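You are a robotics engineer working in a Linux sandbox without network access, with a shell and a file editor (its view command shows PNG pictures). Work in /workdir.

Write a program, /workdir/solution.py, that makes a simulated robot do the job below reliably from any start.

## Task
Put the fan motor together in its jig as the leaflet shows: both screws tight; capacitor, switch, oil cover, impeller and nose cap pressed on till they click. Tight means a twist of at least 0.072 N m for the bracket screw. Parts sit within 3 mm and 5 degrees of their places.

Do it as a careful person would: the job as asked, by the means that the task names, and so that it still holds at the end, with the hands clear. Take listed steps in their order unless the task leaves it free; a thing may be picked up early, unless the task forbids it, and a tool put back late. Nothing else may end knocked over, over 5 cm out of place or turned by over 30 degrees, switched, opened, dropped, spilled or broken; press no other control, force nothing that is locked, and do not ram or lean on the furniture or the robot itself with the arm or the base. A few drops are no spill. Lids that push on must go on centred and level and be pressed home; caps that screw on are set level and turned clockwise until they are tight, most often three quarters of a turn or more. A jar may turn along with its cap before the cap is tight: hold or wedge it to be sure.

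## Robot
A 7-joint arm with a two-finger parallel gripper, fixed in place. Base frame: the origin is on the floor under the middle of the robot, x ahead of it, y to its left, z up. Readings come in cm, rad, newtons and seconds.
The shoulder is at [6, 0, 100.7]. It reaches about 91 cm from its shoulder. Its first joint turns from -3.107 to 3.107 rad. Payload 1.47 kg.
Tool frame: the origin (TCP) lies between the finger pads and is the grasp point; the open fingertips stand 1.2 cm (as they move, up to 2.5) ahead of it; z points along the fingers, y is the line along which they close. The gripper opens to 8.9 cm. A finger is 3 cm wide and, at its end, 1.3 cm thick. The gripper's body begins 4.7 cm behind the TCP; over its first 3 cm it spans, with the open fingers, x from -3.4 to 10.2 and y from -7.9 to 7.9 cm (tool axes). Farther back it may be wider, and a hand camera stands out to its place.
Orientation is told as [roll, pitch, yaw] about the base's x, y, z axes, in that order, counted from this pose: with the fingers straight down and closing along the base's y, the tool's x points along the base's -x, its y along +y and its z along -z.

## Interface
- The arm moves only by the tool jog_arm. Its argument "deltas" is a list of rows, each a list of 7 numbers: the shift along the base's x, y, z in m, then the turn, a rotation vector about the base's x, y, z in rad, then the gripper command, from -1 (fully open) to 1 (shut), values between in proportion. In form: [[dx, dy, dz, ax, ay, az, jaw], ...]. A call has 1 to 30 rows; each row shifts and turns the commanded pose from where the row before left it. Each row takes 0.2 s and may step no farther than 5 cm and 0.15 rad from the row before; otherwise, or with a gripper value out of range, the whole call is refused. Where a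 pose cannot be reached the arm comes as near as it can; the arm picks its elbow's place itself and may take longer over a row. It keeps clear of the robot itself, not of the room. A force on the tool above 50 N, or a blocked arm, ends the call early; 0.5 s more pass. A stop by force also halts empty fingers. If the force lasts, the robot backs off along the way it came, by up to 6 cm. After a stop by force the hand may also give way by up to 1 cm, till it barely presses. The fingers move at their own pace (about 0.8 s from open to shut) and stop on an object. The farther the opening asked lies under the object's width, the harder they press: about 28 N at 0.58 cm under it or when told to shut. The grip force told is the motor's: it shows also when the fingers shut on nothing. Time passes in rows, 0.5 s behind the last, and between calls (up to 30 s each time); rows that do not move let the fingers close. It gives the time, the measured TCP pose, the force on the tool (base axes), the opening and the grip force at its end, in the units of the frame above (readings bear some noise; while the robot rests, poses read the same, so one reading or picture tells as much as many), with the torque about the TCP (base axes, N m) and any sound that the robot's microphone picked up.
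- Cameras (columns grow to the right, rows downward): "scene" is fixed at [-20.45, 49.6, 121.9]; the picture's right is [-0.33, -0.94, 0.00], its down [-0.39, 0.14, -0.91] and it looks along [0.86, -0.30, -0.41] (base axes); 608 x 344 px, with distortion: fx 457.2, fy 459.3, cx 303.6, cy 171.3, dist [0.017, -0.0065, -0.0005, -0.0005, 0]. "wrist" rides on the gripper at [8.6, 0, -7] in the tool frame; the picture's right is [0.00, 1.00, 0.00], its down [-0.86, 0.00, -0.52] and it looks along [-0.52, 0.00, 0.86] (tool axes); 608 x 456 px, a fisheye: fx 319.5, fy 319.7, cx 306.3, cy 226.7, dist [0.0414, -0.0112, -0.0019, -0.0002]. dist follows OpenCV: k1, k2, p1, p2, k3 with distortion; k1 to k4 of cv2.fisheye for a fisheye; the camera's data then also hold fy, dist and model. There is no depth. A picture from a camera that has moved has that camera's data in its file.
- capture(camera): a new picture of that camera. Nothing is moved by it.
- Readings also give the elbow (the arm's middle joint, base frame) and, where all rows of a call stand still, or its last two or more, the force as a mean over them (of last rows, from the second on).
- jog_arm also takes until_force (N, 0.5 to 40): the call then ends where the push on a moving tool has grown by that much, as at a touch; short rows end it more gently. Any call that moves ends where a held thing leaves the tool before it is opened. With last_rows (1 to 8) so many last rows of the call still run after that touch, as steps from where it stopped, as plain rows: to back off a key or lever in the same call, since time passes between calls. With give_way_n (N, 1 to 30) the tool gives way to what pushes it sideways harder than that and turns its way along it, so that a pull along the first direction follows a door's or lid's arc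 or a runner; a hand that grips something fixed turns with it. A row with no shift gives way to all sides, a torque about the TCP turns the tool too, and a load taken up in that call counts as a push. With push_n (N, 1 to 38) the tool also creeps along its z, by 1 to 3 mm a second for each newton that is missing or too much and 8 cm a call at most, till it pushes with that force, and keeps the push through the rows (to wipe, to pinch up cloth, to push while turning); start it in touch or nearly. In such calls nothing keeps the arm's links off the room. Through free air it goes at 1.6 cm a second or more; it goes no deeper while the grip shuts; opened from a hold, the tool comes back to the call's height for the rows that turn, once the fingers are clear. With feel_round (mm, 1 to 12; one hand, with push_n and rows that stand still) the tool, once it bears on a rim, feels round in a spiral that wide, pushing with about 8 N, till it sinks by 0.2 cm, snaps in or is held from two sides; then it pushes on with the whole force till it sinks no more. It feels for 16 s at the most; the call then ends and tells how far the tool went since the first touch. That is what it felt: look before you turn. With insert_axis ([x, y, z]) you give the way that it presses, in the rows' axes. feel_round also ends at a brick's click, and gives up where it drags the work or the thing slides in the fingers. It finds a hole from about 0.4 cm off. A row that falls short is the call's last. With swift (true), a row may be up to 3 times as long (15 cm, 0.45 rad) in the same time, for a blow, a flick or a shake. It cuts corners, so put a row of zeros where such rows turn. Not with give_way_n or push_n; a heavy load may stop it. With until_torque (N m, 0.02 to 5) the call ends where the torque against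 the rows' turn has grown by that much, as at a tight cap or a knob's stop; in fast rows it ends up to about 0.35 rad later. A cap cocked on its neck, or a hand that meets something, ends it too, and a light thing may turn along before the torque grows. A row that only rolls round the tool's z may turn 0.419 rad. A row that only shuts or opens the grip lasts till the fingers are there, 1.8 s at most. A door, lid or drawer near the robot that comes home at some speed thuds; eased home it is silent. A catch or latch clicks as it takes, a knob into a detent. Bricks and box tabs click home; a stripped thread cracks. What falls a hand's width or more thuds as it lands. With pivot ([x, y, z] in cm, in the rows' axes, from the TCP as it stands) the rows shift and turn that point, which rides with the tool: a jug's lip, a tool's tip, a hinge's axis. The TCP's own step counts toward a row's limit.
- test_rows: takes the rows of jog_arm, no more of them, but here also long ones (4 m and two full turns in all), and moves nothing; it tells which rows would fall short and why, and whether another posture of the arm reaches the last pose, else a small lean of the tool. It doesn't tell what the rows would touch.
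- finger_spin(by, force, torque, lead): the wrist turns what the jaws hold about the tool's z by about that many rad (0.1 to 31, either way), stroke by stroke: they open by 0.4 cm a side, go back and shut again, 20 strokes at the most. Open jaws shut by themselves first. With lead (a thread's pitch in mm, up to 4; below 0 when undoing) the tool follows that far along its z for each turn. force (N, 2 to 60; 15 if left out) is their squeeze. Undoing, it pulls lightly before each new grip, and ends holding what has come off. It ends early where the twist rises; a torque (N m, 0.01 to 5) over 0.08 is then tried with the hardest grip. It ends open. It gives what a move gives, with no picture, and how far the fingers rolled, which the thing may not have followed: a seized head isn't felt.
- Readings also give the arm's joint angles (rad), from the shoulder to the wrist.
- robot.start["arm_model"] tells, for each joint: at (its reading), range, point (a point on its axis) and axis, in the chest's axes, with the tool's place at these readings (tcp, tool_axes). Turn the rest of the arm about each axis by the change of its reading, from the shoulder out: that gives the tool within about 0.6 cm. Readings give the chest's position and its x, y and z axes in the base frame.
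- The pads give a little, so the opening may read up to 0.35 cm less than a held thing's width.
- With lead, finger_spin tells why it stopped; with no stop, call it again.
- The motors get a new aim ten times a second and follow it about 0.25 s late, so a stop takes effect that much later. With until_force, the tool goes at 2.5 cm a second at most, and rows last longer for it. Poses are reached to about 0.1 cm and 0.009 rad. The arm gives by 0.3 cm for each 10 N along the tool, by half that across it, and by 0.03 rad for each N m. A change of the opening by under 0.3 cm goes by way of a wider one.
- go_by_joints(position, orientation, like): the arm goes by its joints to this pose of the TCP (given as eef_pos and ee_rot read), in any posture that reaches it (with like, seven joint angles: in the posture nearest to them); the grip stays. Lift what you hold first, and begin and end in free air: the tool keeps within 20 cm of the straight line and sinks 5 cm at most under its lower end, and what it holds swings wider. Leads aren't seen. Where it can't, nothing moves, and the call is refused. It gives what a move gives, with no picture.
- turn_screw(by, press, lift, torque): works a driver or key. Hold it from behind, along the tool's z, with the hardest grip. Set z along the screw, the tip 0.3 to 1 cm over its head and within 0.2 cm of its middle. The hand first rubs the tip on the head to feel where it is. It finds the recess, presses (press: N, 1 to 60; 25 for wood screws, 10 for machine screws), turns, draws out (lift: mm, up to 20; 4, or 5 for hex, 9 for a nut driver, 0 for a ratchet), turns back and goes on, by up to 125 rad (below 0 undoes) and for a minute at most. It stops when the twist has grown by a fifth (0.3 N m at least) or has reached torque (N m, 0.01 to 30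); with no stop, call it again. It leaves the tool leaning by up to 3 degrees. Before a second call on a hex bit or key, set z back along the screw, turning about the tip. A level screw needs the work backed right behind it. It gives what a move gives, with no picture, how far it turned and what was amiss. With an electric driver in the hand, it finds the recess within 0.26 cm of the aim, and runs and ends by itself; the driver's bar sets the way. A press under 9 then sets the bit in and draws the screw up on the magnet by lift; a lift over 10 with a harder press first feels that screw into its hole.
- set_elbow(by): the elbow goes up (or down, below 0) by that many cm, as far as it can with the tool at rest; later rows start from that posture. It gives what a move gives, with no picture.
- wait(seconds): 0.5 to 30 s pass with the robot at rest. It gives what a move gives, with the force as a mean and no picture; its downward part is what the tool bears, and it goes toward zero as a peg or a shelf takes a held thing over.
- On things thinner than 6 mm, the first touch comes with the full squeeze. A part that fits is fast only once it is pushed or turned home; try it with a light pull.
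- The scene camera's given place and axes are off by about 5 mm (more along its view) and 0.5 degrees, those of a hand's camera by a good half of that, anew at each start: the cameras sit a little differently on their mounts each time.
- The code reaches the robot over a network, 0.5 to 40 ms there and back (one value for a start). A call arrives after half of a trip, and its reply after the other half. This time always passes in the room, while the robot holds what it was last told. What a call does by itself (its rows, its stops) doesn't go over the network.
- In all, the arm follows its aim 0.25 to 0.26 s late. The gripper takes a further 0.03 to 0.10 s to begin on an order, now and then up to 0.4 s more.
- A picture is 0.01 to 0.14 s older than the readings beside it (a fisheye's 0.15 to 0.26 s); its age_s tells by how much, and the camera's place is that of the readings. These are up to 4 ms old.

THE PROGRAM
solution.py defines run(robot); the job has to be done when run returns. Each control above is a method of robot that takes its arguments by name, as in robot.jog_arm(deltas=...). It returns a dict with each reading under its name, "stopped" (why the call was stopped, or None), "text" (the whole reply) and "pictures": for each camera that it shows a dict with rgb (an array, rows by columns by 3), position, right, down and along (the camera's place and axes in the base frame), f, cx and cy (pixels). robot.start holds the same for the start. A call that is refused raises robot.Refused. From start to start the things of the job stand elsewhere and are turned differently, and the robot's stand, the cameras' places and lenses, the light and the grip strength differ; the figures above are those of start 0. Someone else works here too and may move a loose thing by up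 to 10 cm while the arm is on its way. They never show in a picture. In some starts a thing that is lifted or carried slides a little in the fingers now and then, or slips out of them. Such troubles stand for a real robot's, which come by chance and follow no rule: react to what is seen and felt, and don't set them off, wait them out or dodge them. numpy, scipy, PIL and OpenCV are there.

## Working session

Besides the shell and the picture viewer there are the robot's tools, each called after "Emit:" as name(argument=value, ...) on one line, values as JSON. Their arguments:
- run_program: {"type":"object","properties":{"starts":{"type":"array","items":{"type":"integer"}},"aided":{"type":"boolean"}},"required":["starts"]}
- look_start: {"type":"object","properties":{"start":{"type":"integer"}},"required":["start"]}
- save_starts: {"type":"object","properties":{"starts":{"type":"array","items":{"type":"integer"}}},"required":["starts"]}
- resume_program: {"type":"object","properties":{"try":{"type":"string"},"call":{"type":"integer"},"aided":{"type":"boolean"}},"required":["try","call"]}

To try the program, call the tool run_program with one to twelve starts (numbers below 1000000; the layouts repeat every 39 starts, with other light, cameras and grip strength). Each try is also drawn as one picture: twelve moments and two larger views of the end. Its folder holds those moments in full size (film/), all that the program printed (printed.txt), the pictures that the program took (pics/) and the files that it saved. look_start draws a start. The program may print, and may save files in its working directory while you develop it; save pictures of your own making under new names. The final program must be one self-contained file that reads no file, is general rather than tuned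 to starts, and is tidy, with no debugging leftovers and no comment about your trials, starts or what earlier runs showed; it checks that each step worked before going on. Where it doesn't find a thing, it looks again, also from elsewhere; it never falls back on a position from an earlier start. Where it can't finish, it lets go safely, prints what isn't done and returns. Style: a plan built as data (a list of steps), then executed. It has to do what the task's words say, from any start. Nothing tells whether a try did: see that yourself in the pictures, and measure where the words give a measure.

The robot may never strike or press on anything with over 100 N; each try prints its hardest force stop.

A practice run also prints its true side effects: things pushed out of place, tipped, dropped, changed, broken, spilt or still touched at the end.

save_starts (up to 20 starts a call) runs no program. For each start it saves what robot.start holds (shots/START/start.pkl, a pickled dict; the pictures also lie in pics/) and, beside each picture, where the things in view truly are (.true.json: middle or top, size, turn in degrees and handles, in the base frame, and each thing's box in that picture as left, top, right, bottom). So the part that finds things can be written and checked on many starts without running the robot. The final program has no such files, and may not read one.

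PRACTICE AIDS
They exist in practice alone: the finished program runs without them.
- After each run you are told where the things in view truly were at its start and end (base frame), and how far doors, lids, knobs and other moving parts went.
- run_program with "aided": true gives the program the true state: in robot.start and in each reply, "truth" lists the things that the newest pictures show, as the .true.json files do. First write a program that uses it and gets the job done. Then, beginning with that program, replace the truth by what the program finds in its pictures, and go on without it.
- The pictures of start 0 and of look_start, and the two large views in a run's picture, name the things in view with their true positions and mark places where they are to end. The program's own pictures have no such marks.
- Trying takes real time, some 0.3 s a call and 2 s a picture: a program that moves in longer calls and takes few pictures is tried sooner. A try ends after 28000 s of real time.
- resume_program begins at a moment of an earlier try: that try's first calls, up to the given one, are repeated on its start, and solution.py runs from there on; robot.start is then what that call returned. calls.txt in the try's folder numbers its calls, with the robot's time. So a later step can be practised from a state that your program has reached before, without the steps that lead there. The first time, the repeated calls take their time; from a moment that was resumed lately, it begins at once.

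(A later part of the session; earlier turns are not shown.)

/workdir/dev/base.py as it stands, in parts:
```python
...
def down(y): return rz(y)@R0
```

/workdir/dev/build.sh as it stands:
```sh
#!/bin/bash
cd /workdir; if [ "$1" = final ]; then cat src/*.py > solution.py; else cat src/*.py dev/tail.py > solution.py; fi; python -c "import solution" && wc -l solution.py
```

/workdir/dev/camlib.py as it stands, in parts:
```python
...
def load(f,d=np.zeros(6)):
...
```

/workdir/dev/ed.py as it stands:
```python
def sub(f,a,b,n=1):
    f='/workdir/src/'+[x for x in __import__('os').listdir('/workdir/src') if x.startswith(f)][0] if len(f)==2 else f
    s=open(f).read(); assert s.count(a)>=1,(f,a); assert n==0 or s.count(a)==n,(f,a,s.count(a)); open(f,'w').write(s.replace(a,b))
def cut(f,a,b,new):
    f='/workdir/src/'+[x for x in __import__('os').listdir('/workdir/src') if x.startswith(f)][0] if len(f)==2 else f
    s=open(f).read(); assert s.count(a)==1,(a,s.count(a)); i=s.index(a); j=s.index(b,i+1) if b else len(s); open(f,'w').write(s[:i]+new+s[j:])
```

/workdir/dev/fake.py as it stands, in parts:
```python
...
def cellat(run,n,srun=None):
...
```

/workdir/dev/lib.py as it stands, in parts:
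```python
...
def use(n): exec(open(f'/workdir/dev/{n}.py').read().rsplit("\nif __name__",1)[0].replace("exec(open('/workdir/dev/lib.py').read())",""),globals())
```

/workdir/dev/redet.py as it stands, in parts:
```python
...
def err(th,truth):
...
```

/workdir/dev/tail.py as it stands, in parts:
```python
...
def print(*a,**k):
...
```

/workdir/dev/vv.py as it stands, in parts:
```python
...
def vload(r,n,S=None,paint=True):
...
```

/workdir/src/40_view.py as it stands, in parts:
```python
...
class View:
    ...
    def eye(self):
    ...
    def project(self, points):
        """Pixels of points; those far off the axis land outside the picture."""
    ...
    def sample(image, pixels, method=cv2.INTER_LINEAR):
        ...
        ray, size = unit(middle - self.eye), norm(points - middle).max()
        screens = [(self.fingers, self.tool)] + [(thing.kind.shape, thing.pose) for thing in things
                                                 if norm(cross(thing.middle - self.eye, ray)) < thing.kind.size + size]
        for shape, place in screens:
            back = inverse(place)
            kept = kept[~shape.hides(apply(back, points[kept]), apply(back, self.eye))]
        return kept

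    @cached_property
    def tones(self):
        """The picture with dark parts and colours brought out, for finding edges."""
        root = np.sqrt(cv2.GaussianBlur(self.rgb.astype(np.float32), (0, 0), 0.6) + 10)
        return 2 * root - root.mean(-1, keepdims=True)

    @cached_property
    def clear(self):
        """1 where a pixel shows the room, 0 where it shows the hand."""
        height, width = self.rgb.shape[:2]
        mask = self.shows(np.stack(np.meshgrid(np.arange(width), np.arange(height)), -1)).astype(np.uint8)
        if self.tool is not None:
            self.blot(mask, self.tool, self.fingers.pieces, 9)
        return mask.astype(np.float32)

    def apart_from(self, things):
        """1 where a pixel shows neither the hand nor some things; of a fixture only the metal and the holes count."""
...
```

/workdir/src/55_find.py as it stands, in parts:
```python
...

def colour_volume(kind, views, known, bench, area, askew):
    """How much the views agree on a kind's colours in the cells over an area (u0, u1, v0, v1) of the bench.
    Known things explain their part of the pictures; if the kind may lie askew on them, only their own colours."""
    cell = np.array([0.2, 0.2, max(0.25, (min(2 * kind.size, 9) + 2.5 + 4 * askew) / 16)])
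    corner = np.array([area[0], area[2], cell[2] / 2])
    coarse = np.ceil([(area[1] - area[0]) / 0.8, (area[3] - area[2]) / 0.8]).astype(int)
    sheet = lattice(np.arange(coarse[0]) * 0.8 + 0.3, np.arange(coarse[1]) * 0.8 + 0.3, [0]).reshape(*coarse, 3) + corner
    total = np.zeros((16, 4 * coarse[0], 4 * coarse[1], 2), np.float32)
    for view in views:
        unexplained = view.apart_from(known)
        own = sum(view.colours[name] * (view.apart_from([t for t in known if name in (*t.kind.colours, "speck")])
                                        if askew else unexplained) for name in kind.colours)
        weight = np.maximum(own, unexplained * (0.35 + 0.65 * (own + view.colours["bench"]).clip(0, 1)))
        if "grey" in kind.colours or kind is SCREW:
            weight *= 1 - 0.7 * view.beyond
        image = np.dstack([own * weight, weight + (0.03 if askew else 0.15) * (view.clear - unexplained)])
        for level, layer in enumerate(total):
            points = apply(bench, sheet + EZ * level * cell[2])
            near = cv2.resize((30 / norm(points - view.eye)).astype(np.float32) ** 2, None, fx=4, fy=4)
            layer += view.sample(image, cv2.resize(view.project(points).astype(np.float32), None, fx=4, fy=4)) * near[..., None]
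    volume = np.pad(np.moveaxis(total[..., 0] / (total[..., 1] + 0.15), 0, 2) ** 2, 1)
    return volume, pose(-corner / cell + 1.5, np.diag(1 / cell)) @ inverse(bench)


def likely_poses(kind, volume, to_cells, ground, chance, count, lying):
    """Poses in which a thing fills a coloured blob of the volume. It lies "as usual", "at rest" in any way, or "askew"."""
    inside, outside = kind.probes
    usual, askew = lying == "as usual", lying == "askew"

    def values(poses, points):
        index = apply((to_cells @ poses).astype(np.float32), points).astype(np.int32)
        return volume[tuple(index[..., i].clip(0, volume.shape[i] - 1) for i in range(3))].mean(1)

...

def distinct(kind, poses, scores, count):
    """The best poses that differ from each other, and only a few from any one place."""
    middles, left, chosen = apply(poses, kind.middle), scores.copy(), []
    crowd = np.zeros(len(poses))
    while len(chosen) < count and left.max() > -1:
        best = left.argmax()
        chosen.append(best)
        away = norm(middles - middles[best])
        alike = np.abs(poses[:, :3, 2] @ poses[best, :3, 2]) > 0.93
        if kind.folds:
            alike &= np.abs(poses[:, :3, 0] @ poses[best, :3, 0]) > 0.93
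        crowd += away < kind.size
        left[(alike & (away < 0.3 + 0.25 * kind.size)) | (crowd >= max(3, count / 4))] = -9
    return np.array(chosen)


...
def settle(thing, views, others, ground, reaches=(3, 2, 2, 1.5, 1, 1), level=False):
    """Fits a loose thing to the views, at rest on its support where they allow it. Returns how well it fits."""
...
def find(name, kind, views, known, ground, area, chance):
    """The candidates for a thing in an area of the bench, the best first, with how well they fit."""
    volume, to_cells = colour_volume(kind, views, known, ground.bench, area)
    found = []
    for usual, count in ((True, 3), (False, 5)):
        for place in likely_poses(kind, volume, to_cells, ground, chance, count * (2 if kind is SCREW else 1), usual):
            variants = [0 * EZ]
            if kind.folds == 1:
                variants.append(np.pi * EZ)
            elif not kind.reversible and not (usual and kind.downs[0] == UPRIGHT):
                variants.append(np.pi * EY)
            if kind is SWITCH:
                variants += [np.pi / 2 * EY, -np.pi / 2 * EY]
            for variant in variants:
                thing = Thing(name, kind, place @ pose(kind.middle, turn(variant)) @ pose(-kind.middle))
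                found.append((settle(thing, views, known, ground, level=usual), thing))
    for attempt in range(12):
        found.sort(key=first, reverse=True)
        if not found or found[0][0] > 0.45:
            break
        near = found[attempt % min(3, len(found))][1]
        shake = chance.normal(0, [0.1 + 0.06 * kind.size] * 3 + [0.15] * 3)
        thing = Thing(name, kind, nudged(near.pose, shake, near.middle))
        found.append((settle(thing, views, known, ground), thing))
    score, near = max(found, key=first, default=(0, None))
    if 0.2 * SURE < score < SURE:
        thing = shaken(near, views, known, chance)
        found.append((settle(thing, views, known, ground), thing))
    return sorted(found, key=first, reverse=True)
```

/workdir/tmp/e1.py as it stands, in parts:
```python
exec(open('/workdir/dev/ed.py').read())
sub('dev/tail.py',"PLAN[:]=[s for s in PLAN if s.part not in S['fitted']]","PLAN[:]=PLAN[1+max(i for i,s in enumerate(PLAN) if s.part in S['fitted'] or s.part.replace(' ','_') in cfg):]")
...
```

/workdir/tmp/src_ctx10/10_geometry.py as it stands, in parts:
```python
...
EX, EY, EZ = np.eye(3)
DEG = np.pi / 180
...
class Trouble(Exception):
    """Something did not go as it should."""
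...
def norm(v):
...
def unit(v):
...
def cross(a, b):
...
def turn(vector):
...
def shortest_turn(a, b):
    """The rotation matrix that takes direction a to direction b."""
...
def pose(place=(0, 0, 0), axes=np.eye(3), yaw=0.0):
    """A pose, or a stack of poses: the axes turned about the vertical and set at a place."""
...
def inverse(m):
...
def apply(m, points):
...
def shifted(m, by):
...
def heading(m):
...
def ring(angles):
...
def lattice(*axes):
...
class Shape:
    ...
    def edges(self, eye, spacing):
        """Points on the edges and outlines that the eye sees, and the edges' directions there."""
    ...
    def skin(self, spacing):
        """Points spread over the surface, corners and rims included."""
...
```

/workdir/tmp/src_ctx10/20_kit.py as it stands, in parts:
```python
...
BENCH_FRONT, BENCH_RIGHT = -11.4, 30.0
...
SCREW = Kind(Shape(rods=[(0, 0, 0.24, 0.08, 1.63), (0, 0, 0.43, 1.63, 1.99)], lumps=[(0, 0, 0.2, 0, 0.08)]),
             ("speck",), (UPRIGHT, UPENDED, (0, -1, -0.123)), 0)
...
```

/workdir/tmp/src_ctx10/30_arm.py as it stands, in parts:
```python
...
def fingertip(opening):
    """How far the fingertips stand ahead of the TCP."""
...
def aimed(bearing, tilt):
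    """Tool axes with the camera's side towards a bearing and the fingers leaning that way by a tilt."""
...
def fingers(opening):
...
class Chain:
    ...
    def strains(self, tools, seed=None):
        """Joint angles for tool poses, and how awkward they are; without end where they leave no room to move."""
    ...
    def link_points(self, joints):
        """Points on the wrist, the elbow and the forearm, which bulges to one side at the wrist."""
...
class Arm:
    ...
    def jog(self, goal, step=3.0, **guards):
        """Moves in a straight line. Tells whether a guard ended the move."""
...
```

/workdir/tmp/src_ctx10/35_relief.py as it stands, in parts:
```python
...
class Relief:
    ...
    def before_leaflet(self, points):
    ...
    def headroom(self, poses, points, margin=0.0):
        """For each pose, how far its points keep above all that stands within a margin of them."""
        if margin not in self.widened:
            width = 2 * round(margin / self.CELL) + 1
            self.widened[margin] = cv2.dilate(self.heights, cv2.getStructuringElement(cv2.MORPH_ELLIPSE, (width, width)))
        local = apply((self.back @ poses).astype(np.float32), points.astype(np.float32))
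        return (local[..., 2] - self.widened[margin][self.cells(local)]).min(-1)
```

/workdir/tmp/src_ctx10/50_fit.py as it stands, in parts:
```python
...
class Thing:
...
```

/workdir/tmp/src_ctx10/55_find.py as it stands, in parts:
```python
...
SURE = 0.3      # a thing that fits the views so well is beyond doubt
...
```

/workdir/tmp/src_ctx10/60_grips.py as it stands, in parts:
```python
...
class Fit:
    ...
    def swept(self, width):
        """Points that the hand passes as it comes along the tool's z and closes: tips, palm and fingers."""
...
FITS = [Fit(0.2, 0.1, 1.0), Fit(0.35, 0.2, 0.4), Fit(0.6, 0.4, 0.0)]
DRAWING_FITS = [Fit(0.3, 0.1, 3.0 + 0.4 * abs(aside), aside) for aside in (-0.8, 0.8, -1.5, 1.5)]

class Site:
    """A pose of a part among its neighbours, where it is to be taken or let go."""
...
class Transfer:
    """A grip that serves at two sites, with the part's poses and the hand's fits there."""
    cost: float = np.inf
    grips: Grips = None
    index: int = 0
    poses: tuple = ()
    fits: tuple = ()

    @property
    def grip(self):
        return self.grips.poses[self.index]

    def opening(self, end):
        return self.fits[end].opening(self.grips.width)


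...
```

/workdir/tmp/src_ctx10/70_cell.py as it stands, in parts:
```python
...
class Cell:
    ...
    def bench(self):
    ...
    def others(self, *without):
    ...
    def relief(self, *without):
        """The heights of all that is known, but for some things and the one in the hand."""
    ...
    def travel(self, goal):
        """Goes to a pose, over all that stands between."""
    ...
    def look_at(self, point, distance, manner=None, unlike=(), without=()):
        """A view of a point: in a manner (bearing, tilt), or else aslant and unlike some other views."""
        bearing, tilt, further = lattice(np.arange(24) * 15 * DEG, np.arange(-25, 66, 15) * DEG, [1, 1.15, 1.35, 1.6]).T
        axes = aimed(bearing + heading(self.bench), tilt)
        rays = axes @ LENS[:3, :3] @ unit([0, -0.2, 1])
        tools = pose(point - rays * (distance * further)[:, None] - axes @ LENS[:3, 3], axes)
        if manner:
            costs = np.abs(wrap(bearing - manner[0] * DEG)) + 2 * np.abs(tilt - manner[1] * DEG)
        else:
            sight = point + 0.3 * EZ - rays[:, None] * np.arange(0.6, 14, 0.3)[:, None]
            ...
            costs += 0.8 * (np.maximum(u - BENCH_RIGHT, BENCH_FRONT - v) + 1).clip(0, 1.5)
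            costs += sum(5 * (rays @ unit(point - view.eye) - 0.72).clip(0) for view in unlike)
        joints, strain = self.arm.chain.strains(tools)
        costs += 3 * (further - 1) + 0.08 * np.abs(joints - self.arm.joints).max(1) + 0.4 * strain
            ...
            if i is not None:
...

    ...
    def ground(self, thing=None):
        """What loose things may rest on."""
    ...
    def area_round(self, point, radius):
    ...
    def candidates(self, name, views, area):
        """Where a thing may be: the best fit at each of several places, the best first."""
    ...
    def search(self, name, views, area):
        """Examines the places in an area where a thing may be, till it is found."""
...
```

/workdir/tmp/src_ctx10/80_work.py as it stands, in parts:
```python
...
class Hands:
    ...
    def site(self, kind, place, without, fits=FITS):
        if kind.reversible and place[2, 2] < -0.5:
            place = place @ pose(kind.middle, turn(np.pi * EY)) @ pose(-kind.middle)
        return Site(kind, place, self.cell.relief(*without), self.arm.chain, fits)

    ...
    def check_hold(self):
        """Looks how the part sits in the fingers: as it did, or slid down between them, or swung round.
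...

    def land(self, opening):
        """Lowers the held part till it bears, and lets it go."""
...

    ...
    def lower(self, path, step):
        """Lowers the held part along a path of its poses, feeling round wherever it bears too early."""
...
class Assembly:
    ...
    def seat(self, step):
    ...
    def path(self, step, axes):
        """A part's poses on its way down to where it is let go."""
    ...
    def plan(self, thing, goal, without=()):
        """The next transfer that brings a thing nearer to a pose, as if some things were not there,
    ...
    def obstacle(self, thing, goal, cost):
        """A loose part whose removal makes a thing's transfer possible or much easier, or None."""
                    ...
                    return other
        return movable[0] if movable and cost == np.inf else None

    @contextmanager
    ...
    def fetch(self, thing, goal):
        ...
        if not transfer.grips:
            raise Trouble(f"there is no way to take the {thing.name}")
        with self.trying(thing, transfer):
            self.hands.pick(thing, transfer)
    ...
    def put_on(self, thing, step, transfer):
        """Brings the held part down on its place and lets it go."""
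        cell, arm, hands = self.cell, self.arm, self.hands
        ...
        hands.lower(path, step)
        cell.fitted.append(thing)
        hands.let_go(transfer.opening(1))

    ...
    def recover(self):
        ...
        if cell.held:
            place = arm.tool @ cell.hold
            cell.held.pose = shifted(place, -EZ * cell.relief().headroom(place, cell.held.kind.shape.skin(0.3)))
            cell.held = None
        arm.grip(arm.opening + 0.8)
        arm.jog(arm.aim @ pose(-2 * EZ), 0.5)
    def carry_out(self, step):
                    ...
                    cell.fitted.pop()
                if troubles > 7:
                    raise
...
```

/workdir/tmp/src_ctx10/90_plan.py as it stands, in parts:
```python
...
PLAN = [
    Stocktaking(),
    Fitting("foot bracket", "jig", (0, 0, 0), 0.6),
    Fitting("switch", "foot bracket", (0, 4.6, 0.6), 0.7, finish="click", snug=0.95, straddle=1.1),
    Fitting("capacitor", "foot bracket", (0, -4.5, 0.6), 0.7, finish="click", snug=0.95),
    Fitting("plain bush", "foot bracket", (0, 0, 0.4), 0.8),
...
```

```bash
cd /workdir; cat > tmp/e.py <<'E'
exec(open('dev/ed.py').read())
cut('55','def colour_volume','def distinct','''class Blobs:
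    """How much some views agree on a kind's colours in the cells over an area (u0, u1, v0, v1) of the bench.
    Known things explain their part of the pictures; if the kind may lie askew on them, only their own colours."""

    def __init__(self, kind, views, known, bench, area, askew=False):
        cell = np.array([0.2, 0.2, max(0.25, (min(2 * kind.size, 9) + 2.5) / 16, 0.6 * askew)])
        corner, levels = np.array([area[0], area[2], cell[2] / 2]), 22 if askew else 16
        coarse = np.ceil([(area[1] - area[0]) / 0.8, (area[3] - area[2]) / 0.8]).astype(int)
        sheet = lattice(np.arange(coarse[0]) * 0.8 + 0.3, np.arange(coarse[1]) * 0.8 + 0.3, [0]).reshape(*coarse, 3) + corner
        total = np.zeros((levels, 4 * coarse[0], 4 * coarse[1], 2), np.float32)
        for view in views:
            unexplained = view.apart_from(known)
            own = sum(view.colours[name] * (view.apart_from([t for t in known if name in (*t.kind.colours, "speck")])
                                            if askew else unexplained) for name in kind.colours)
            weight = np.maximum(own, unexplained * (0.35 + 0.65 * (own + view.colours["bench"]).clip(0, 1)))
            if "grey" in kind.colours or kind is SCREW:
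                weight *= 1 - 0.7 * view.beyond
            image = np.dstack([own * weight, weight + (0.03 if askew else 0.15) * (view.clear - unexplained)])
            for level, layer in enumerate(total):
                points = apply(bench, sheet + EZ * level * cell[2])
                near, pixels = (cv2.resize(a.astype(np.float32), None, fx=4, fy=4)
                                for a in ((30 / norm(points - view.eye)) ** 2, view.project(points)))
                layer += view.sample(image, pixels) * near[..., None]
        self.kind, self.volume = kind, np.pad(np.moveaxis(total[..., 0] / (total[..., 1] + 0.15), 0, 2) ** 2, 1)
        self.to_cells = pose(-corner / cell + 1.5, np.diag(1 / cell)) @ inverse(bench)

    def mean(self, poses, points):
        """For each pose, the mean at its points."""
        index = apply((self.to_cells @ poses).astype(np.float32), points).astype(np.int32)
        return self.volume[tuple(index[..., i].clip(0, self.volume.shape[i] - 1) for i in range(3))].mean(1)

    def scatter(self, axes, chance):
        """Random middles for a thing with some axes, such that it reaches into a blob."""
        weights, count = self.volume.ravel() ** 3, len(axes)
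        cells = np.flatnonzero(weights >= 1e-3 * weights.max())
        weights = weights[cells].astype(float) + 1e-12
        cells = np.transpose(np.unravel_index(chance.choice(cells, count, p=weights / weights.sum()), self.volume.shape))
        offsets = (axes @ (chance.choice(self.kind.probes[0], count) - self.kind.middle)[..., None])[..., 0]
        return apply(inverse(self.to_cells), cells + 0.5) - offsets * chance.random((count, 1)) ** 0.3


def likely_poses(kind, blobs, ground, chance, count, usual):
    """Poses in which a thing fills a blob, resting in its usual way or in any way."""
    inside, outside = kind.probes

    def judged(axes, middles):
        poses = pose(middles - axes @ kind.middle, axes)
        poses[:, 2, 3] -= ground.headroom(poses, inside * 0.9 + kind.middle * 0.1) - 0.04 * kind.size
        filling = blobs.mean(poses, inside) - 0.8 * blobs.mean(poses, outside)
        return poses, filling * ground.before_leaflet(apply(poses, kind.middle))

    draws = 2500 if usual else 6000
    rests = np.array([shortest_turn(down, -EZ) for down in kind.downs[:1 if usual else None]])
    leans = chance.normal(0, 0.4, (draws, 3)) * (chance.random((draws, 1)) < 0.25 * (not usual))
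    axes = turn(np.outer(chance.uniform(0, 2 * np.pi, draws), EZ) + leans) @ rests[chance.integers(len(rests), size=draws)]
    poses, scores = judged(axes, blobs.scatter(axes, chance))
    for spread, keep in ((1, 60), (0.7, 40), (0.5, 30), (0.3, 20), (0.2, 20)):
        best = distinct(kind, poses, scores, keep)
        poses, scores, brood = poses[best], scores[best], np.repeat(poses[best], 24, 0)
        twists = chance.normal(0, 0.25 * spread, (len(brood), 3))
        twists[::1 if usual else 2, :2] = 0
        shifts = chance.normal(0, spread * (0.15 + 0.08 * kind.size), (len(brood), 3))
        young, their = judged(turn(twists) @ brood[:, :3, :3], apply(brood, kind.middle) + shifts)
        poses, scores = np.r_[poses, young], np.r_[scores, their]
    best = distinct(kind, poses, scores, count)
    return poses[best][scores[best] > 0.4 * scores.max()]


SIGHTS = Rotation.random(400, 0).apply(EZ)


@cache
def outlines(kind):
    """For each direction of sight: points on a kind's edges, and points a little farther along them."""
    found = []
    for sight in SIGHTS:
        points, tangents, _ = kind.shape.edges(kind.middle + 22 * sight, 0.2 if kind.size > 2 else 0.12)
        found.append(np.array([points, points + 0.05 * tangents])[:, np.linspace(0, len(points) - 1, 64).astype(int)])
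    return np.float32(found).reshape(len(SIGHTS), -1, 3)


def edge_match(kind, poses, view, blur):
    """For each pose, how well a thing's edges run along those in a view, blurred by some pixels."""
    eyes = ((view.eye - apply(poses, kind.middle))[:, None] @ poses[:, :3, :3])[:, 0]
    points = outlines(kind)[(eyes @ SIGHTS.T).argmax(1)] @ poses[:, :3, :3].swapaxes(1, 2) + poses[:, None, :3, 3]
    here, ahead = np.split(view.project(points), 2, 1)
    x, y = np.moveaxis(unit(ahead - here), -1, 0)
    grain = view.sample(cv2.GaussianBlur(view.grain, (0, 0), blur), here)
    return np.sqrt(blur) * (grain[..., 0] * (y * y - x * x) - 2 * grain[..., 1] * x * y).mean(1)


def askew_poses(kind, blobs, views, ground, chance):
    """The best poses for a thing that may lie any way, as on the motor, bred from random ones."""
    inside, outside = (points[:50] for points in kind.probes)
    axes = turn(chance.normal(0, 2, (30000, 3)))
    middles = blobs.scatter(axes, chance)
    for spread, keep, blur in ((1, 3000, 0), (1.2, 1500, 8), (1, 1000, 8), (1, 700, 8), (0.8, 500, 6), (0.7, 400, 6),
                               (0.6, 300, 4), (0.45, 200, 4), (0.3, 100, 3), (0.2, 40, 2), (0.12, 30, 2), (0, 4, 2)):
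        poses = pose(middles - axes @ kind.middle, axes)
        scores = 0.5 * blobs.mean(poses, inside) - 0.25 * blobs.mean(poses, outside)
        scores += 0.1 * ground.headroom(poses, inside * 0.8 + kind.middle * 0.2).clip(None, 0)
        if blur:
            scores += np.mean([edge_match(kind, poses, view, max(1, blur * min(1, 0.3 + kind.size / 6))) for view in views], 0)
        poses, young = poses[np.argsort(-scores)[:keep] if keep > 100 else distinct(kind, poses, scores, keep)], min(30, 6000 // keep)
        brood = np.repeat(poses, young, 0)
        change = spread * np.sqrt(chance.random(len(brood)) * (np.arange(len(brood)) % young > 0))[:, None]
        axes = turn(chance.normal(0, 0.3, (len(brood), 3)) * change) @ brood[:, :3, :3]
        middles = apply(brood, kind.middle) + chance.normal(0, 0.15 + 0.08 * kind.size, (len(brood), 3)) * change
    return poses


''')
sub('55','''    volume, to_cells = colour_volume(kind, views, known, ground.bench, area)
    found = []
''','''    blobs, found = Blobs(kind, views, known, ground.bench, area), []
''')
sub('55','likely_poses(kind, volume, to_cells, ground,','likely_poses(kind, blobs, ground,')
sub('55','''                thing = Thing(name, kind, place @ pose(kind.middle, turn(variant)) @ pose(-kind.middle))
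''','''                thing = Thing(name, kind, kind.turned(place, variant))
''')
sub('55','''        found.append((settle(thing, views, known, ground), thing))
    return sorted(found''','''        found.append((settle(thing, views, known, ground), thing))
    if max(map(first, found), default=0) < 0.65 * SURE and len(views) < 5:
        for place in askew_poses(kind, Blobs(kind, views, known, ground.bench, area, True), views, ground, chance):
            thing = Thing(name, kind, kind.upward(place))
            found.append((1.4 * settle(thing, views, known, ground), thing))
    return sorted(found''')
sub('40','''    @cached_property
    def clear(self):''','''    @cached_property
    def grain(self):
        """Per pixel: how the edge there runs, as the cosine and the sine of twice its normal's angle."""
        x, y = (cv2.Sobel(self.tones, cv2.CV_32F, *way) / 8 for way in ((1, 0), (0, 1)))
        grain = np.dstack([(x * x - y * y).sum(-1), 2 * (x * y).sum(-1)])
        return grain * (self.clear / (norm(grain) + 0.06))[..., None]

    @cached_property
    def clear(self):''')
sub('20','''    @cached_property
    def probes(self):''','''    def turned(self, place, vector):
        """A pose turned about the thing's middle, in its own axes."""
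        return place @ pose(self.middle, turn(vector)) @ pose(-self.middle)

    def upward(self, place):
        """A pose, turned over if that makes no difference and brings its z up."""
        return self.turned(place, np.pi * EY) if self.reversible and place[2, 2] < 0 else place

    @cached_property
    def probes(self):''')
sub('80','''        if kind.reversible and place[2, 2] < -0.5:
            place = place @ pose(kind.middle, turn(np.pi * EY)) @ pose(-kind.middle)
        return Site(kind, place,''','''        return Site(kind, kind.upward(place),''')
sub('70','''            costs += sum(5 * (rays @ unit(point - view.eye) - 0.72).clip(0) for view in unlike)
''','''            for alike in (rays @ unit(point - view.eye) for view in unlike):
                costs += 5 * (alike - 0.72).clip(0) + 60 * (alike - 0.94).clip(0)
''')
E
python tmp/e.py; cat > tmp/t64.py <<'E'
exec(open('/workdir/dev/lib.py').read()); use('redet')
run='050_start64'
for ns,rad in (([57,58],7.5),([57,58,59,60],7.5),([59,60,61],16),([58,61,63,65],7.5)):
    A,c,r,S=cellat(run,ns[-1]); VD=[vload(run,n,S) for n in ns]; views=[v for v,_ in VD]; truth=[t for _,D in VD for t in D['truth']]
    old=c.things['stator']; t0=time.time()
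    for k in range(2):
        F=c.candidates('stator',views,c.area_round(old.middle,rad)); print(ns,'%.1fs'%(time.time()-t0),' | '.join('%.2f %s'%(s,err(t,truth)) for s,t in F[:2]))
    if len(ns)==2: best=F[0][1]
old.pose=best.pose; t0=time.time()
tr,direct=A.plan(old,A.seat(PLAN[5])); print(tr.cost,direct,tr.fits,[(p@tr.grip)[:3,1:3].T.round(2) for p in tr.poses],time.time()-t0)
E
python tmp/t64.py
```

```text
[57, 58] 5.9s 0.24 tilt 57.6 te [-0.01  0.03  0.09] tilt 59 | 0.10 tilt 78.5 te [-2.55  0.14 -1.85] tilt 59
[57, 58] 10.9s 0.23 tilt 58.3 te [0.01 0.02 0.03] tilt 59 | 0.09 tilt 95.3 te [-0.45 -2.16  0.6 ] tilt 59
[57, 58, 59, 60] 10.1s 0.25 tilt 57.3 te [-0.02  0.04  0.06] tilt 59 | 0.11 tilt 0.0 te [0.04 0.7  1.82] tilt 59
[57, 58, 59, 60] 19.8s 0.25 tilt 57.6 te [-0.01  0.04  0.05] tilt 59 | 0.12 tilt 0.0 te [-0.62  0.59  1.82] tilt 59
[59, 60, 61] 5.8s 0.18 tilt 54.1 te [-0.02  0.01  0.08] tilt 59 | 0.06 tilt 0.0 te [ 2.17 18.51  4.23] tilt 59
[59, 60, 61] 13.1s 0.18 tilt 55.9 te [-0.18  0.06 -0.08] tilt 59 | 0.06 tilt 109.1 te [-0.62 -1.3   0.46] tilt 59
[58, 61, 63, 65] 9.0s 0.17 tilt 60.0 te [-0.02 -0.09 -0.35] tilt 59 | 0.09 tilt 66.5 te [0.28 0.46 1.06] tilt 59
[58, 61, 63, 65] 17.4s 0.17 tilt 58.5 te [-0.08 -0.01 -0.3 ] tilt 59 | 0.09 tilt 80.2 te [-0.68 -0.32  1.43] tilt 59
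3.9554899972385407 True [Fit(gap=0.6, margin=0.4, cost=0.0, aside=0.0), Fit(gap=0.6, margin=0.4, cost=0.0, aside=0.0)] [array([[-0.33, -0.85,  0.4 ],
       [-0.06, -0.4 , -0.91]]), array([[-0.26, -0.97,  0.  ],
       [ 0.84, -0.22, -0.5 ]])] 0.961768388748169
```

```bash
cd /workdir; cat > tmp/e.py <<'E'
exec(open('dev/ed.py').read())
s=open('src/60_grips.py').read()
s+='''

def plan_shove(thing, crowd, others, chain):
    """A pose for the shut fingers beside a thing, and a shift that takes it to more room. The one relief
    has the thing in it, the other has not."""
    skin, (tips, palm, swept) = thing.kind.shape.skin(0.3), FITS[0].swept(0.0)
    bearing, side, tilt, back, aside = lattice(np.arange(24) * 15 * DEG, np.arange(4) * 90 * DEG, np.arange(-30, 46, 15) * DEG,
                                               np.arange(1.5, thing.kind.size + 3, 0.3), [-0.6, 0, 0.6]).T
    ways = ring(bearing)
    places = thing.middle - ways * back[:, None] + cross(EZ, ways) * aside[:, None]
    tools = pose(places, aimed(bearing + side, tilt)) @ pose(-fingertip(0) * EZ)
    tools[:, 2, 3] += apply(thing.pose, skin)[:, 2].min() + 0.25 - apply(tools, tips)[..., 2].min(1)
    u, v, _ = apply(crowd.back, thing.middle + SHOVE * ways).T
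    kept = np.flatnonzero((u < BENCH_RIGHT - 1.5) & (v > BENCH_FRONT + 1.5))
    kept = kept[crowd.headroom(tools[kept], tips, 0.2) > 0.1]
    kept = kept[crowd.headroom(shifted(tools[kept], 0.7 * ways[kept]), swept) < -0.1]
    kept = kept[crowd.headroom(tools[kept], swept, 0.2) > 0.1]
    costs = tilt[kept] ** 2 + np.abs(aside[kept]) + 0.3 * np.hypot(u, v)[kept]
    for shifts in np.multiply.outer(np.linspace(0, SHOVE + 0.5, 5), ways[kept]):
        moved, places = shifted(tools[kept], shifts), shifted(thing.pose, shifts)
        joints, strain = chain.strains(moved)
        free = (others.headroom(moved, np.r_[swept, palm], 0.2) > 0.1) & (others.headroom(places, skin) > -0.2)
        free &= others.headroom(np.eye(4), chain.link_points(joints), 0.8) > 0.5
        costs += np.where(free, 0.2 * strain, np.inf)
    costs += sum(0.5 * (others.headroom(places, skin, margin) < -0.2) for margin in (0.5, 1.5, 3))
    if not np.isfinite(costs).any():
        raise Trouble(f"there is no way to take the {thing.name}")
    return tools[kept[costs.argmin()]], SHOVE * ways[kept[costs.argmin()]]
'''
open('src/60_grips.py','w').write(s)
sub('60','''DRAWING_FITS = [''','''SHOVE = 4.0                     # how far a thing that cannot be gripped is pushed
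DRAWING_FITS = [''')
sub('80','''    @property
    def pinch(self):''','''    def shove(self, thing):
        """Pushes a thing out of a tight spot with the shut fingers."""
        cell, arm = self.cell, self.arm
        start, shift = plan_shove(thing, cell.relief(), cell.relief(thing), arm.chain)
        arm.grip(0.1)
        cell.travel(start @ pose(-2.5 * EZ))
        if arm.jog(start, 0.15, until_force=4):
            raise Trouble(f"the fingers met something beside the {thing.name}")
        arm.jog(shifted(start, shift), 0.3, until_force=6)
        thing.pose = shifted(thing.pose, 0.9 * (arm.tool - start)[:3, 3] * (1, 1, 0))
        arm.jog(shifted(arm.aim, -0.15 * shift))
        arm.jog(arm.aim @ pose(-2.5 * EZ), 0.5)

    @property
    def pinch(self):''')
sub('80','''            raise Trouble(f"there is no way to take the {thing.name}")
        with self.trying''','''            return self.hands.shove(thing)
        with self.trying''')
sub('80','''        return movable[0] if movable and cost == np.inf else None
''','''        return movable[0] if len(movable) > 1 and self.plan(thing, goal, movable)[0].cost < cost == np.inf else None
''')
E
python tmp/e.py; sed -n '/^def pose/,/^def between/p' src/10_geometry.py; cat > tmp/t65.py <<'E'
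exec(open('/workdir/dev/lib.py').read()); use('redet')
A,c,r,S=cellat('050_start65',30)
cap,sw=c.things['capacitor'],c.things['switch']
cap.pose=pickle.load(open('tmp/cap65.pkl','rb'))
B=inverse(c.bench)
def show(tr,t):
    if not tr.grips: return 'none'
    T=inverse(c.bench)@tr.poses[0]@tr.grip
    return 'cost %.1f w %.2f z %s x %s fit %s'%(tr.cost,tr.grips.width,T[:3,2].round(2),T[:3,0].round(2),tr.fits[0])
t0=time.time(); print(A.obstacle(sw,A.seat(PLAN[2]),np.inf),time.time()-t0)
for t in (cap,sw):
    t0=time.time()
    try:
        T,s=plan_shove(t,c.relief(),c.relief(t),c.arm.chain); L=B@T; print(t.name,apply(L,fingertip(0)*EZ).round(2),'z',L[:3,2].round(2),'x',L[:3,0].round(2),B[:3,:3]@s,time.time()-t0)
    except Trouble as e: print(e,time.time()-t0)
c.travel(T@pose(-2.5*EZ))
sw.pose=shifted(sw.pose,.9*s); print(show(A.plan(sw,A.seat(PLAN[2]))[0],sw)); sw.pose=A.seat(PLAN[2]); print(show(A.plan(cap,A.seat(PLAN[3]))[0],cap))
print(__import__('resource').getrusage(0).ru_maxrss//1024)
E
python tmp/t65.py
```

```text
def pose(place=(0, 0, 0), axes=np.eye(3), yaw=0.0):
    """A pose, or a stack of poses: the axes turned about the vertical and set at a place."""
    place, axes = np.asarray(place, float), turn(np.multiply.outer(yaw, EZ)) @ axes
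    m = np.zeros(np.broadcast_shapes(place.shape[:-1], axes.shape[:-2]) + (4, 4))
    m[..., :3, :3], m[..., :3, 3], m[..., 3, 3] = axes, place, 1
    return m


def inverse(m):
    return np.linalg.inv(m)


def apply(m, points):
    points = np.asarray(points)
    if points.ndim == 1:
        return m[..., :3, :3] @ points + m[..., :3, 3]
    return points @ m[..., :3, :3].swapaxes(-1, -2) + m[..., None, :3, 3]


def shifted(m, by):
    return pose(m[..., :3, 3] + by, m[..., :3, :3])


def nudged(m, step, about):
    """The pose m after a shift by step[:3] and a turn by step[3:] about a point."""
    r = turn(step[3:])
    return pose(about + r @ (m[:3, 3] - about) + step[:3], r @ m[:3, :3])


def between(a, b, shares):
None 55.69826889038086
there is no way to take the capacitor 1.22149658203125
there is no way to take the switch 1.5049734115600586Traceback (most recent call last):
  File "/workdir/tmp/t65.py", line 16, in <module>
    c.travel(T@pose(-2.5*EZ))
             ^
NameError: name 'T' is not defined. Did you mean: 't'?
```

```bash
cd /workdir; cat > tmp/t65.py <<'E'
exec(open('/workdir/dev/lib.py').read()); use('redet')
A,c,r,S=cellat('050_start65',30)
cap,sw=c.things['capacitor'],c.things['switch']
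cap.pose=pickle.load(open('tmp/cap65.pkl','rb'))
B=inverse(c.bench)
import inspect
src=open('src/60_grips.py').read(); src=src[src.index('def plan_shove'):]
src=src.replace("    kept = kept[","    print(len(kept),np.unique((bearing[kept]/DEG-heading(crowd.bench)/DEG).round()));kept = kept[").replace("        costs += np.where(free","        print(len(kept),np.isfinite(costs).sum(),'strain',np.isfinite(strain).sum(),'hand',(others.headroom(moved, np.r_[swept, palm], 0.2) > 0.1).sum(),'part',(others.headroom(places, skin) > -0.2).sum(),'links',(others.headroom(np.eye(4), chain.link_points(joints), 0.8) > 0.5).sum());costs += np.where(free")
exec(src)
try: plan_shove(sw,c.relief(),c.relief(sw),c.arm.chain)
except Trouble: pass
E
python tmp/t65.py
```

```text
12960 [ 75.  90. 105. 120. 135. 150. 165. 180. 195. 210. 225. 240. 255. 270. 285.]
4004 [ 75.  90. 105. 120. 135. 150. 165. 180. 195. 210. 225. 240. 255.]
3309 [ 75.  90. 105. 120. 135. 150. 165. 180. 195. 210. 225. 240. 255.]
224 224 strain 162 hand 41 part 224 links 82
224 18 strain 164 hand 44 part 120 links 82
224 6 strain 169 hand 47 part 120 links 118
224 2 strain 168 hand 29 part 142 links 134
224 2 strain 164 hand 22 part 23 links 137
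```

```bash
cd /workdir; cat > tmp/e.py <<'E'
exec(open('dev/ed.py').read())
cut('60','''    u, v, _ = apply(crowd.back, thing.middle + SHOVE''',None,'''    kept = np.flatnonzero(crowd.headroom(tools, tips, 0.2) > 0.1)
    kept = kept[crowd.headroom(shifted(tools[kept], 0.7 * ways[kept]), swept) < -0.1]
    kept, found = kept[crowd.headroom(tools[kept], swept, 0.2) > 0.1], []
    for length in np.arange(0, 5.1, 0.7):
        moved, places = (shifted(start, length * ways[kept]) for start in (tools[kept], thing.pose))
        u, v, _ = apply(crowd.back, apply(places, thing.kind.middle)).T
        joints, costs = chain.strains(moved)
        free = (others.headroom(moved, np.r_[swept, palm], 0.2) > 0.1) & (others.headroom(places, skin) > -0.2)
        free &= (others.headroom(np.eye(4), chain.link_points(joints), 0.8) > 0.5) & np.isfinite(costs)
        costs += tilt[kept] ** 2 + np.abs(aside[kept]) + 0.5 * np.hypot(u, v)
        costs += sum(0.5 * (others.headroom(places, skin, margin) < -0.2) for margin in (0.5, 1.5, 3))
        safe = free & (length > 2) & (u < BENCH_RIGHT - 1.5) & (v > BENCH_FRONT + 1.5)
        found += [(cost, tools[i], length * ways[i]) for cost, i in zip(costs[safe], kept[safe])]
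        if not len(kept := kept[free]):
            break
    if not found:
        raise Trouble(f"there is no way to take the {thing.name}")
    return min(found, key=first)[1:]
''')
sub('60','''SHOVE = 4.0                     # how far a thing that cannot be gripped is pushed
''','')
E
python tmp/e.py; cat > tmp/t65.py <<'E'
exec(open('/workdir/dev/lib.py').read()); use('redet')
A,c,r,S=cellat('050_start65',30)
cap,sw=c.things['capacitor'],c.things['switch']
cap.pose=pickle.load(open('tmp/cap65.pkl','rb'))
B=inverse(c.bench)
def show(tr,t):
    if not tr.grips: return 'none'
    T=inverse(c.bench)@tr.poses[0]@tr.grip
    return 'cost %.1f w %.2f z %s x %s fit %s'%(tr.cost,tr.grips.width,T[:3,2].round(2),T[:3,0].round(2),tr.fits[0])
for t in (cap,sw):
    t0=time.time()
    try:
        T,s=plan_shove(t,c.relief(),c.relief(t),c.arm.chain); L=B@T; print(t.name,apply(L,fingertip(0)*EZ).round(2),'z',L[:3,2].round(2),'x',L[:3,0].round(2),B[:3,:3]@s,time.time()-t0)
    except Trouble as e: print(e,time.time()-t0)
c.travel(T@pose(-2.5*EZ))
sw.pose=shifted(sw.pose,.9*s); print(show(A.plan(sw,A.seat(PLAN[2]))[0],sw)); sw.pose=A.seat(PLAN[2]); print(show(A.plan(cap,A.seat(PLAN[3]))[0],cap))
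print(__import__('resource').getrusage(0).ru_maxrss//1024)
E
python tmp/t65.py
```

```text
there is no way to take the capacitor 1.7477967739105225
switch [30.72  1.41  1.04] z [ 0.48 -0.13 -0.87] x [-0.84  0.22 -0.5 ] [-3.38   0.907  0.   ] 2.018876075744629
cost 2.5 w 2.00 z [-0.06  0.25 -0.97] x [-0.22  0.94  0.26] fit Fit(gap=0.2, margin=0.1, cost=1.0, aside=0.0)
cost 0.8 w 3.36 z [ 0.26 -0.01 -0.97] x [-0.97  0.03 -0.26] fit Fit(gap=0.6, margin=0.4, cost=0.0, aside=0.0)
616
```

```bash
cd /workdir; cat > tmp/e.py <<'E'
exec(open('dev/ed.py').read())
sub('35','''        local = apply((self.back @ poses)''','''        if poses.ndim == 3 and len(poses) > 1 and poses.size * points.size > 5e7:
            return np.concatenate([self.headroom(half, points, margin) for half in np.array_split(poses, 2)])
        local = apply((self.back @ poses)''')
sub('80','''    def land(self, opening):''','''    def lose(self):
        """Takes the held part to have fallen straight down."""
        cell, place = self.cell, self.arm.tool @ self.cell.hold
        cell.held.pose = shifted(place, -EZ * cell.relief().headroom(place, cell.held.kind.shape.skin(0.3)))
        cell.held = None

    def land(self, opening):''')
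sub('80','''            place = arm.tool @ cell.hold
            cell.held.pose = shifted(place, -EZ * cell.relief().headroom(place, cell.held.kind.shape.skin(0.3)))
            cell.held = None
        arm.grip''','''            self.hands.lose()
        arm.grip''')
sub('80','''                if troubles > 7:''','''                if isinstance(trouble, Slip) and cell.held:
                    self.hands.lose()
                if troubles > 7:''')
cut('80','''        """Brings the held part down on its place and lets it go."""''','''        cell.fitted.append(thing)
        hands.let_go''','''        """Brings the held part down on its place and lets it go. One that slips out over it may have fallen into it."""
        cell, arm, hands = self.cell, self.arm, self.hands
        path, self.clicks = self.path(step, transfer.poses[1][:3, :3]), arm.clicks
        try:
            cell.travel(shifted(path[0], 1.2 * EZ) @ inverse(cell.hold))
            if not hands.check_hold():
                raise Trouble(f"the {thing.name} does not sit in the fingers as it should")
            hands.lower(path, step)
        except Slip:
            off = (arm.tool @ cell.hold - path[-1])[:3, 3]
            if norm(off[:2]) < 0.8 and (thing.kind is not SCREW or off[2] < step.depth - 0.3):
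                cell.fitted.append(thing)
            raise
''')
E
python tmp/e.py; grep -n "" runs/050_start70/log.txt | sed -n '/Done: fitting the spacer/,/Done: fitting the top/p' | cut -c1-420;  grep -n "" runs/050_start70/log.txt | sed -n '/Done: fitting the flanged/,/Done: fitting the oil/p' | cut -c1-420
```

```text
110:  [544] ## Done: fitting the spacer.
111:  [550] examine top bracket v118 True 0.54 [-16.31  17.5    0.82] tilt 0.0 truth-est [ 0.07  0.05 -0.07] tilt 0
112:  [550] pick top bracket cost 2.2 w 3.00 tilts [-22, -23] gaps 0.6 0.0 0.6 to [0.13 0.12 6.3 ] q7 [1.5 1.1]
113:  [560] gripped v120 look 0.73 fit 0.62 n 167 tilt 0.0 truth-est [-0.05  0.05  0.02] tilt 0
114:  [563] hold v121 w 3.01 True steady 0.77 slid 0.76 swung 0.30 moved [ 0. -0.  0.] [0. 0. 0.] tilt 0.0 truth-est [-0.04  0.09  0.02] tilt 0
115:  [567] hold v122 w 3.01 True steady 0.82 slid 0.82 swung 0.32 moved [ 0. -0.  0.] [ 0. -0. -0.] tilt 0.1 truth-est [ 0.03  0.03 -0.06] tilt 0
116:  [683] lower 28 touches [-0.04  0.06  0.33] F[-1  0  0] | [0.03 0.08 0.39] F[0 0 0] | [0.01 0.   0.36] F[0 0 0] | [-0.    0.14  0.57] F[ 0 -1  0] | [-0.12 -0.09  0.5 ] F[1 2 2] | [0.26 0.16 0.71] F[0 1 0] -> 0.92
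117:  [683] ## Trouble in fitting the top bracket: the top bracket does not go in.
118:  [684] SETASIDE top bracket
119:  [689] hold v123 w 3.01 True steady 0.37 slid 0.77 swung 0.31 moved [0.06 0.   0.17] [0.  0.  0.1] tilt 0.2 truth-est [-0.08  0.02 -0.04] tilt 0
120:  [700] examine top bracket v125 True 0.61 [-14.96  -0.3    0.82] tilt 0.0 truth-est [ 0.   -0.02 -0.06] tilt 0
121:  [700] pick top bracket cost 0.5 w 3.00 tilts [0, 0] gaps 0.6 0.0 0.6 to [0.13 0.12 6.3 ] q7 [0.2 1.5]
122:  [710] gripped v127 look 0.78 fit 0.73 n 172 tilt 0.1 truth-est [-0.03  0.01  0.03] tilt 1
123:  [713] hold v128 w 2.99 True steady 0.82 slid 0.82 swung 0.31 moved [0. 0. 0.] [0. 0. 0.] tilt 0.0 truth-est [ 0.   -0.01  0.01] tilt 1
124:  [718] hold v129 w 2.99 True steady 0.43 slid 0.73 swung 0.39 moved [-0.    0.    0.14] [-0. -0.  0.] tilt 0.3 truth-est [-0.02 -0.04  0.03] tilt 1
125:  [739] lower 4 touches [-0.01 -0.    0.32] F[-1  1 -1] | [-0.1  -0.02  0.24] F[-1  1  0] | [0.   0.06 0.31] F[-1  1  0] | [-0.09  0.   -0.03] F[0 0 1] -> -0.03
126:  [747] inspect v131 top bracket True score 0.44 [ 0.07 -0.04  0.  ] tilt 0.0 truth-est [ 0.03 -0.01 -0.06] tilt 0 foot [0.01 0.08]
127:  [747] 1199s 558 396
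128:  [747] ## Done: fitting the top bracket.
173:  [1283] ## Done: fitting the flanged bush.
174:  [1289] examine oil cover v179 True 0.55 [27.02 11.86  0.61] tilt 0.0 truth-est [ 0.03 -0.02 -0.01] tilt 0
175:  [1289] pick oil cover cost 1.4 w 3.20 tilts [-15, -15] gaps 0.6 0.0 0.35 to [0.13 0.1  7.65] q7 [-2.4 -0.3]
176:  [1300] gripped v181 look 0.80 fit 0.73 n 93 tilt 0.0 truth-est [ 0.02 -0.04 -0.03] tilt 0
177:  [1303] hold v182 w 3.19 True steady 0.73 slid 0.74 swung 0.68 moved [-0. -0.  0.] [ 0.  0. -0.] tilt 0.0 truth-est [ 0.   -0.05 -0.04] tilt 0
178:  [1308] hold v183 w 3.19 True steady 0.70 slid 0.69 swung 0.68 moved [0. 0. 0.] [ 0. -0.  0.] tilt 0.2 truth-est [ 0.   -0.02 -0.06] tilt 0
179:  [1316] push 9 0.31 -> sank 0.01
180:  [1317] ['heard: snap']
181:  [1317] push 20 0.50 -> sank 0.21
182:  [1317] lower 2 touches [ 0.   -0.11  0.11] F[ 0 -1  0] | [ 0.02 -0.05  0.1 ] F[0 0 1] -> -0.11
183:  [1326] inspect v185 oil cover True score 0.59 [-0.07 -0.1   0.  ] tilt 0.0 truth-est [ 0.01  0.04 -0.06] tilt 0 foot [0.13 0.13]
184:  [1326] 2433s 558 405
185:  [1326] ## Done: fitting the oil cover.
```

```bash
cd /workdir; python - <<'E'
import glob,re,collections
D=collections.defaultdict(list)
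for f in sorted(glob.glob('runs/04[6-9]*/log.txt')+glob.glob('runs/05*/log.txt')):
    cur=None
    for l in open(f):
        m=re.search(r'pick (.+?) cost',l)
        if m: cur=m.group(1)
        m=re.search(r'lower (\d+) touches',l)
        if m: D[cur].append(int(m.group(1)))
for k,v in D.items(): print(k,v)
E
grep -n "" runs/050_start70/log.txt | sed -n '/Done: fitting the second screw/,/Done: fitting the flanged/p' | cut -c1-420
```

```text
switch [2, 3, 3, 3, 2, 2, 2, 2, 3, 3, 3, 3, 2, 3, 2, 2, 2, 2, 2, 2, 3, 2, 2, 2, 3, 3, 2, 2]
capacitor [4, 3, 3, 3, 5, 3, 2, 3, 7, 3, 7, 3, 2, 3, 3, 5, 3, 3, 3, 2, 3, 3, 3, 3, 3, 3, 3, 3]
foot bracket [1, 2, 1, 1, 1, 1, 1, 1, 1, 2, 1, 2, 1, 1, 2, 1, 1, 1, 2, 1, 1, 1, 1, 1, 2, 1, 1, 1]
plain bush [1, 1, 2, 2, 3, 2, 4, 5, 1, 1, 1, 1, 2, 1, 2, 1, 1, 1, 1, 11, 1, 2, 3, 1, 1, 1]
stator [1, 3, 1, 1, 1, 1, 4, 2, 2, 2, 1, 2, 1, 1, 1, 1, 1, 1, 1, 1, 2, 2, 2, 1, 1]
rotor [1, 1, 1, 1, 1, 1, 1, 96, 1, 1, 1, 1, 1, 1, 1, 1, 1, 1, 1, 1, 1, 1, 2, 1, 1]
spacer [0, 0, 2, 0, 0, 0, 0, 0, 0, 0, 0, 0, 0, 0, 0, 0, 0, 0, 0, 0, 0, 0, 0, 0]
top bracket [1, 1, 1, 1, 1, 1, 1, 1, 1, 1, 1, 1, 1, 1, 1, 1, 2, 1, 1, 1, 1, 28, 4, 1]
first screw [1, 6, 2, 1, 1, 1, 1, 1, 1, 2, 4, 1, 2, 1, 1, 1, 1, 1, 1, 2, 1, 1, 1]
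second screw [1, 5, 2, 1, 2, 1, 1, 2, 1, 1, 1, 1, 1, 1, 1, 1, 1, 2, 1, 1, 2, 1]
flanged bush [1, 1, 1, 2, 1, 1, 2, 2, 2, 1, 1, 1, 1, 3, 2, 5, 1, 1, 16, 1]
oil cover [3, 3, 2, 3, 2, 3, 2, 3, 2, 2, 3, 2, 2, 3, 3, 3, 3, 2, 2, 2]
impeller [1, 1, 1, 1, 1, 2, 1, 2, 1, 1, 1, 1, 1, 1, 2, 1, 2, 1, 1, 1]
nose cap [2, 1, 2, 4, 2, 2, 2, 2, 3, 2, 2, 3, 3, 6, 2, 2, 3, 5, 1]
159:  [1158] ## Done: fitting the second screw.
160:  [1165] examine flanged bush v167 True 0.67 [22.16 -2.19  1.  ] tilt 0.0 truth-est [ 0.01 -0.02 -0.05] tilt 0
161:  [1165] pick flanged bush cost 0.9 w 2.50 tilts [0, 0] gaps 0.6 0.0 0.6 to [ 0.   -0.07  6.75] q7 [0.  0.7]
162:  [1174] gripped v169 look 0.76 fit 0.75 n 140 tilt 0.0 truth-est [ 0.04 -0.    0.02] tilt 0
163:  [1175] STOP jog_arm stopped in row 9: the held thing left the tool; the commanded pose is now the measured one
164:  [1175] ## Trouble in fitting the flanged bush: stopped in row 9: the held thing left the tool; the commanded pose is now the measured one.
165:  [1185] examine flanged bush v171 True 0.52 [22.14 -2.17  1.  ] tilt 0.0 truth-est [ 0.    0.05 -0.05] tilt 0
166:  [1185] pick flanged bush cost 1.2 w 2.50 tilts [8, 8] gaps 0.6 0.0 0.6 to [ 0.   -0.07  6.75] q7 [ 0.  -0.7]
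167:  [1194] gripped v173 look 0.77 fit 0.75 n 135 tilt 0.0 truth-est [-0.    0.   -0.07] tilt 0
168:  [1197] hold v174 w 2.46 True steady 0.80 slid 0.80 swung 0.80 moved [ 0. -0.  0.] [ 0. -0.  0.] tilt 0.0 truth-est [ 0.01  0.03 -0.05] tilt 0
169:  [1201] hold v175 w 2.46 True steady 0.64 slid 0.64 swung 0.68 moved [ 0. -0.  0.] [ 0.  0. -0.] tilt 0.3 truth-est [-0.04 -0.02  0.02] tilt 0
170:  [1275] lower 16 touches [-0.06 -0.04  0.21] F[0 0 0] | [0.01 0.   0.21] F[ 0 -1 -1] | [-0.03  0.01  0.21] F[1 3 0] | [-0.01  0.11  0.21] F[1 0 0] | [ 0.03 -0.2   0.21] F[0 3 0] | [0.14 0.09 0.17] F[-2 -4  1] -> 0.17
171:  [1283] inspect v177 flanged bush True score 0.53 [-0.01  0.02  0.  ] tilt 0.0 truth-est [-0.04  0.05 -0.01] tilt 0 foot [0.05 0.11]
172:  [1283] 2375s 558 405
173:  [1283] ## Done: fitting the flanged bush.
```

```bash
cd /workdir; dev/build.sh; cat tmp/resume.txt; timeout 200 python dev/fake.py 050_start66
```

```text
2472 solution.py
'/workdir/runs/043_start41/state_foot_bracket.pkl'
050_start66 60s swit>spare c0.6 t-0/-0 g0.60/0.60 | capa>spare c0.6 t8/8 g0.60/0.60 | hub
```

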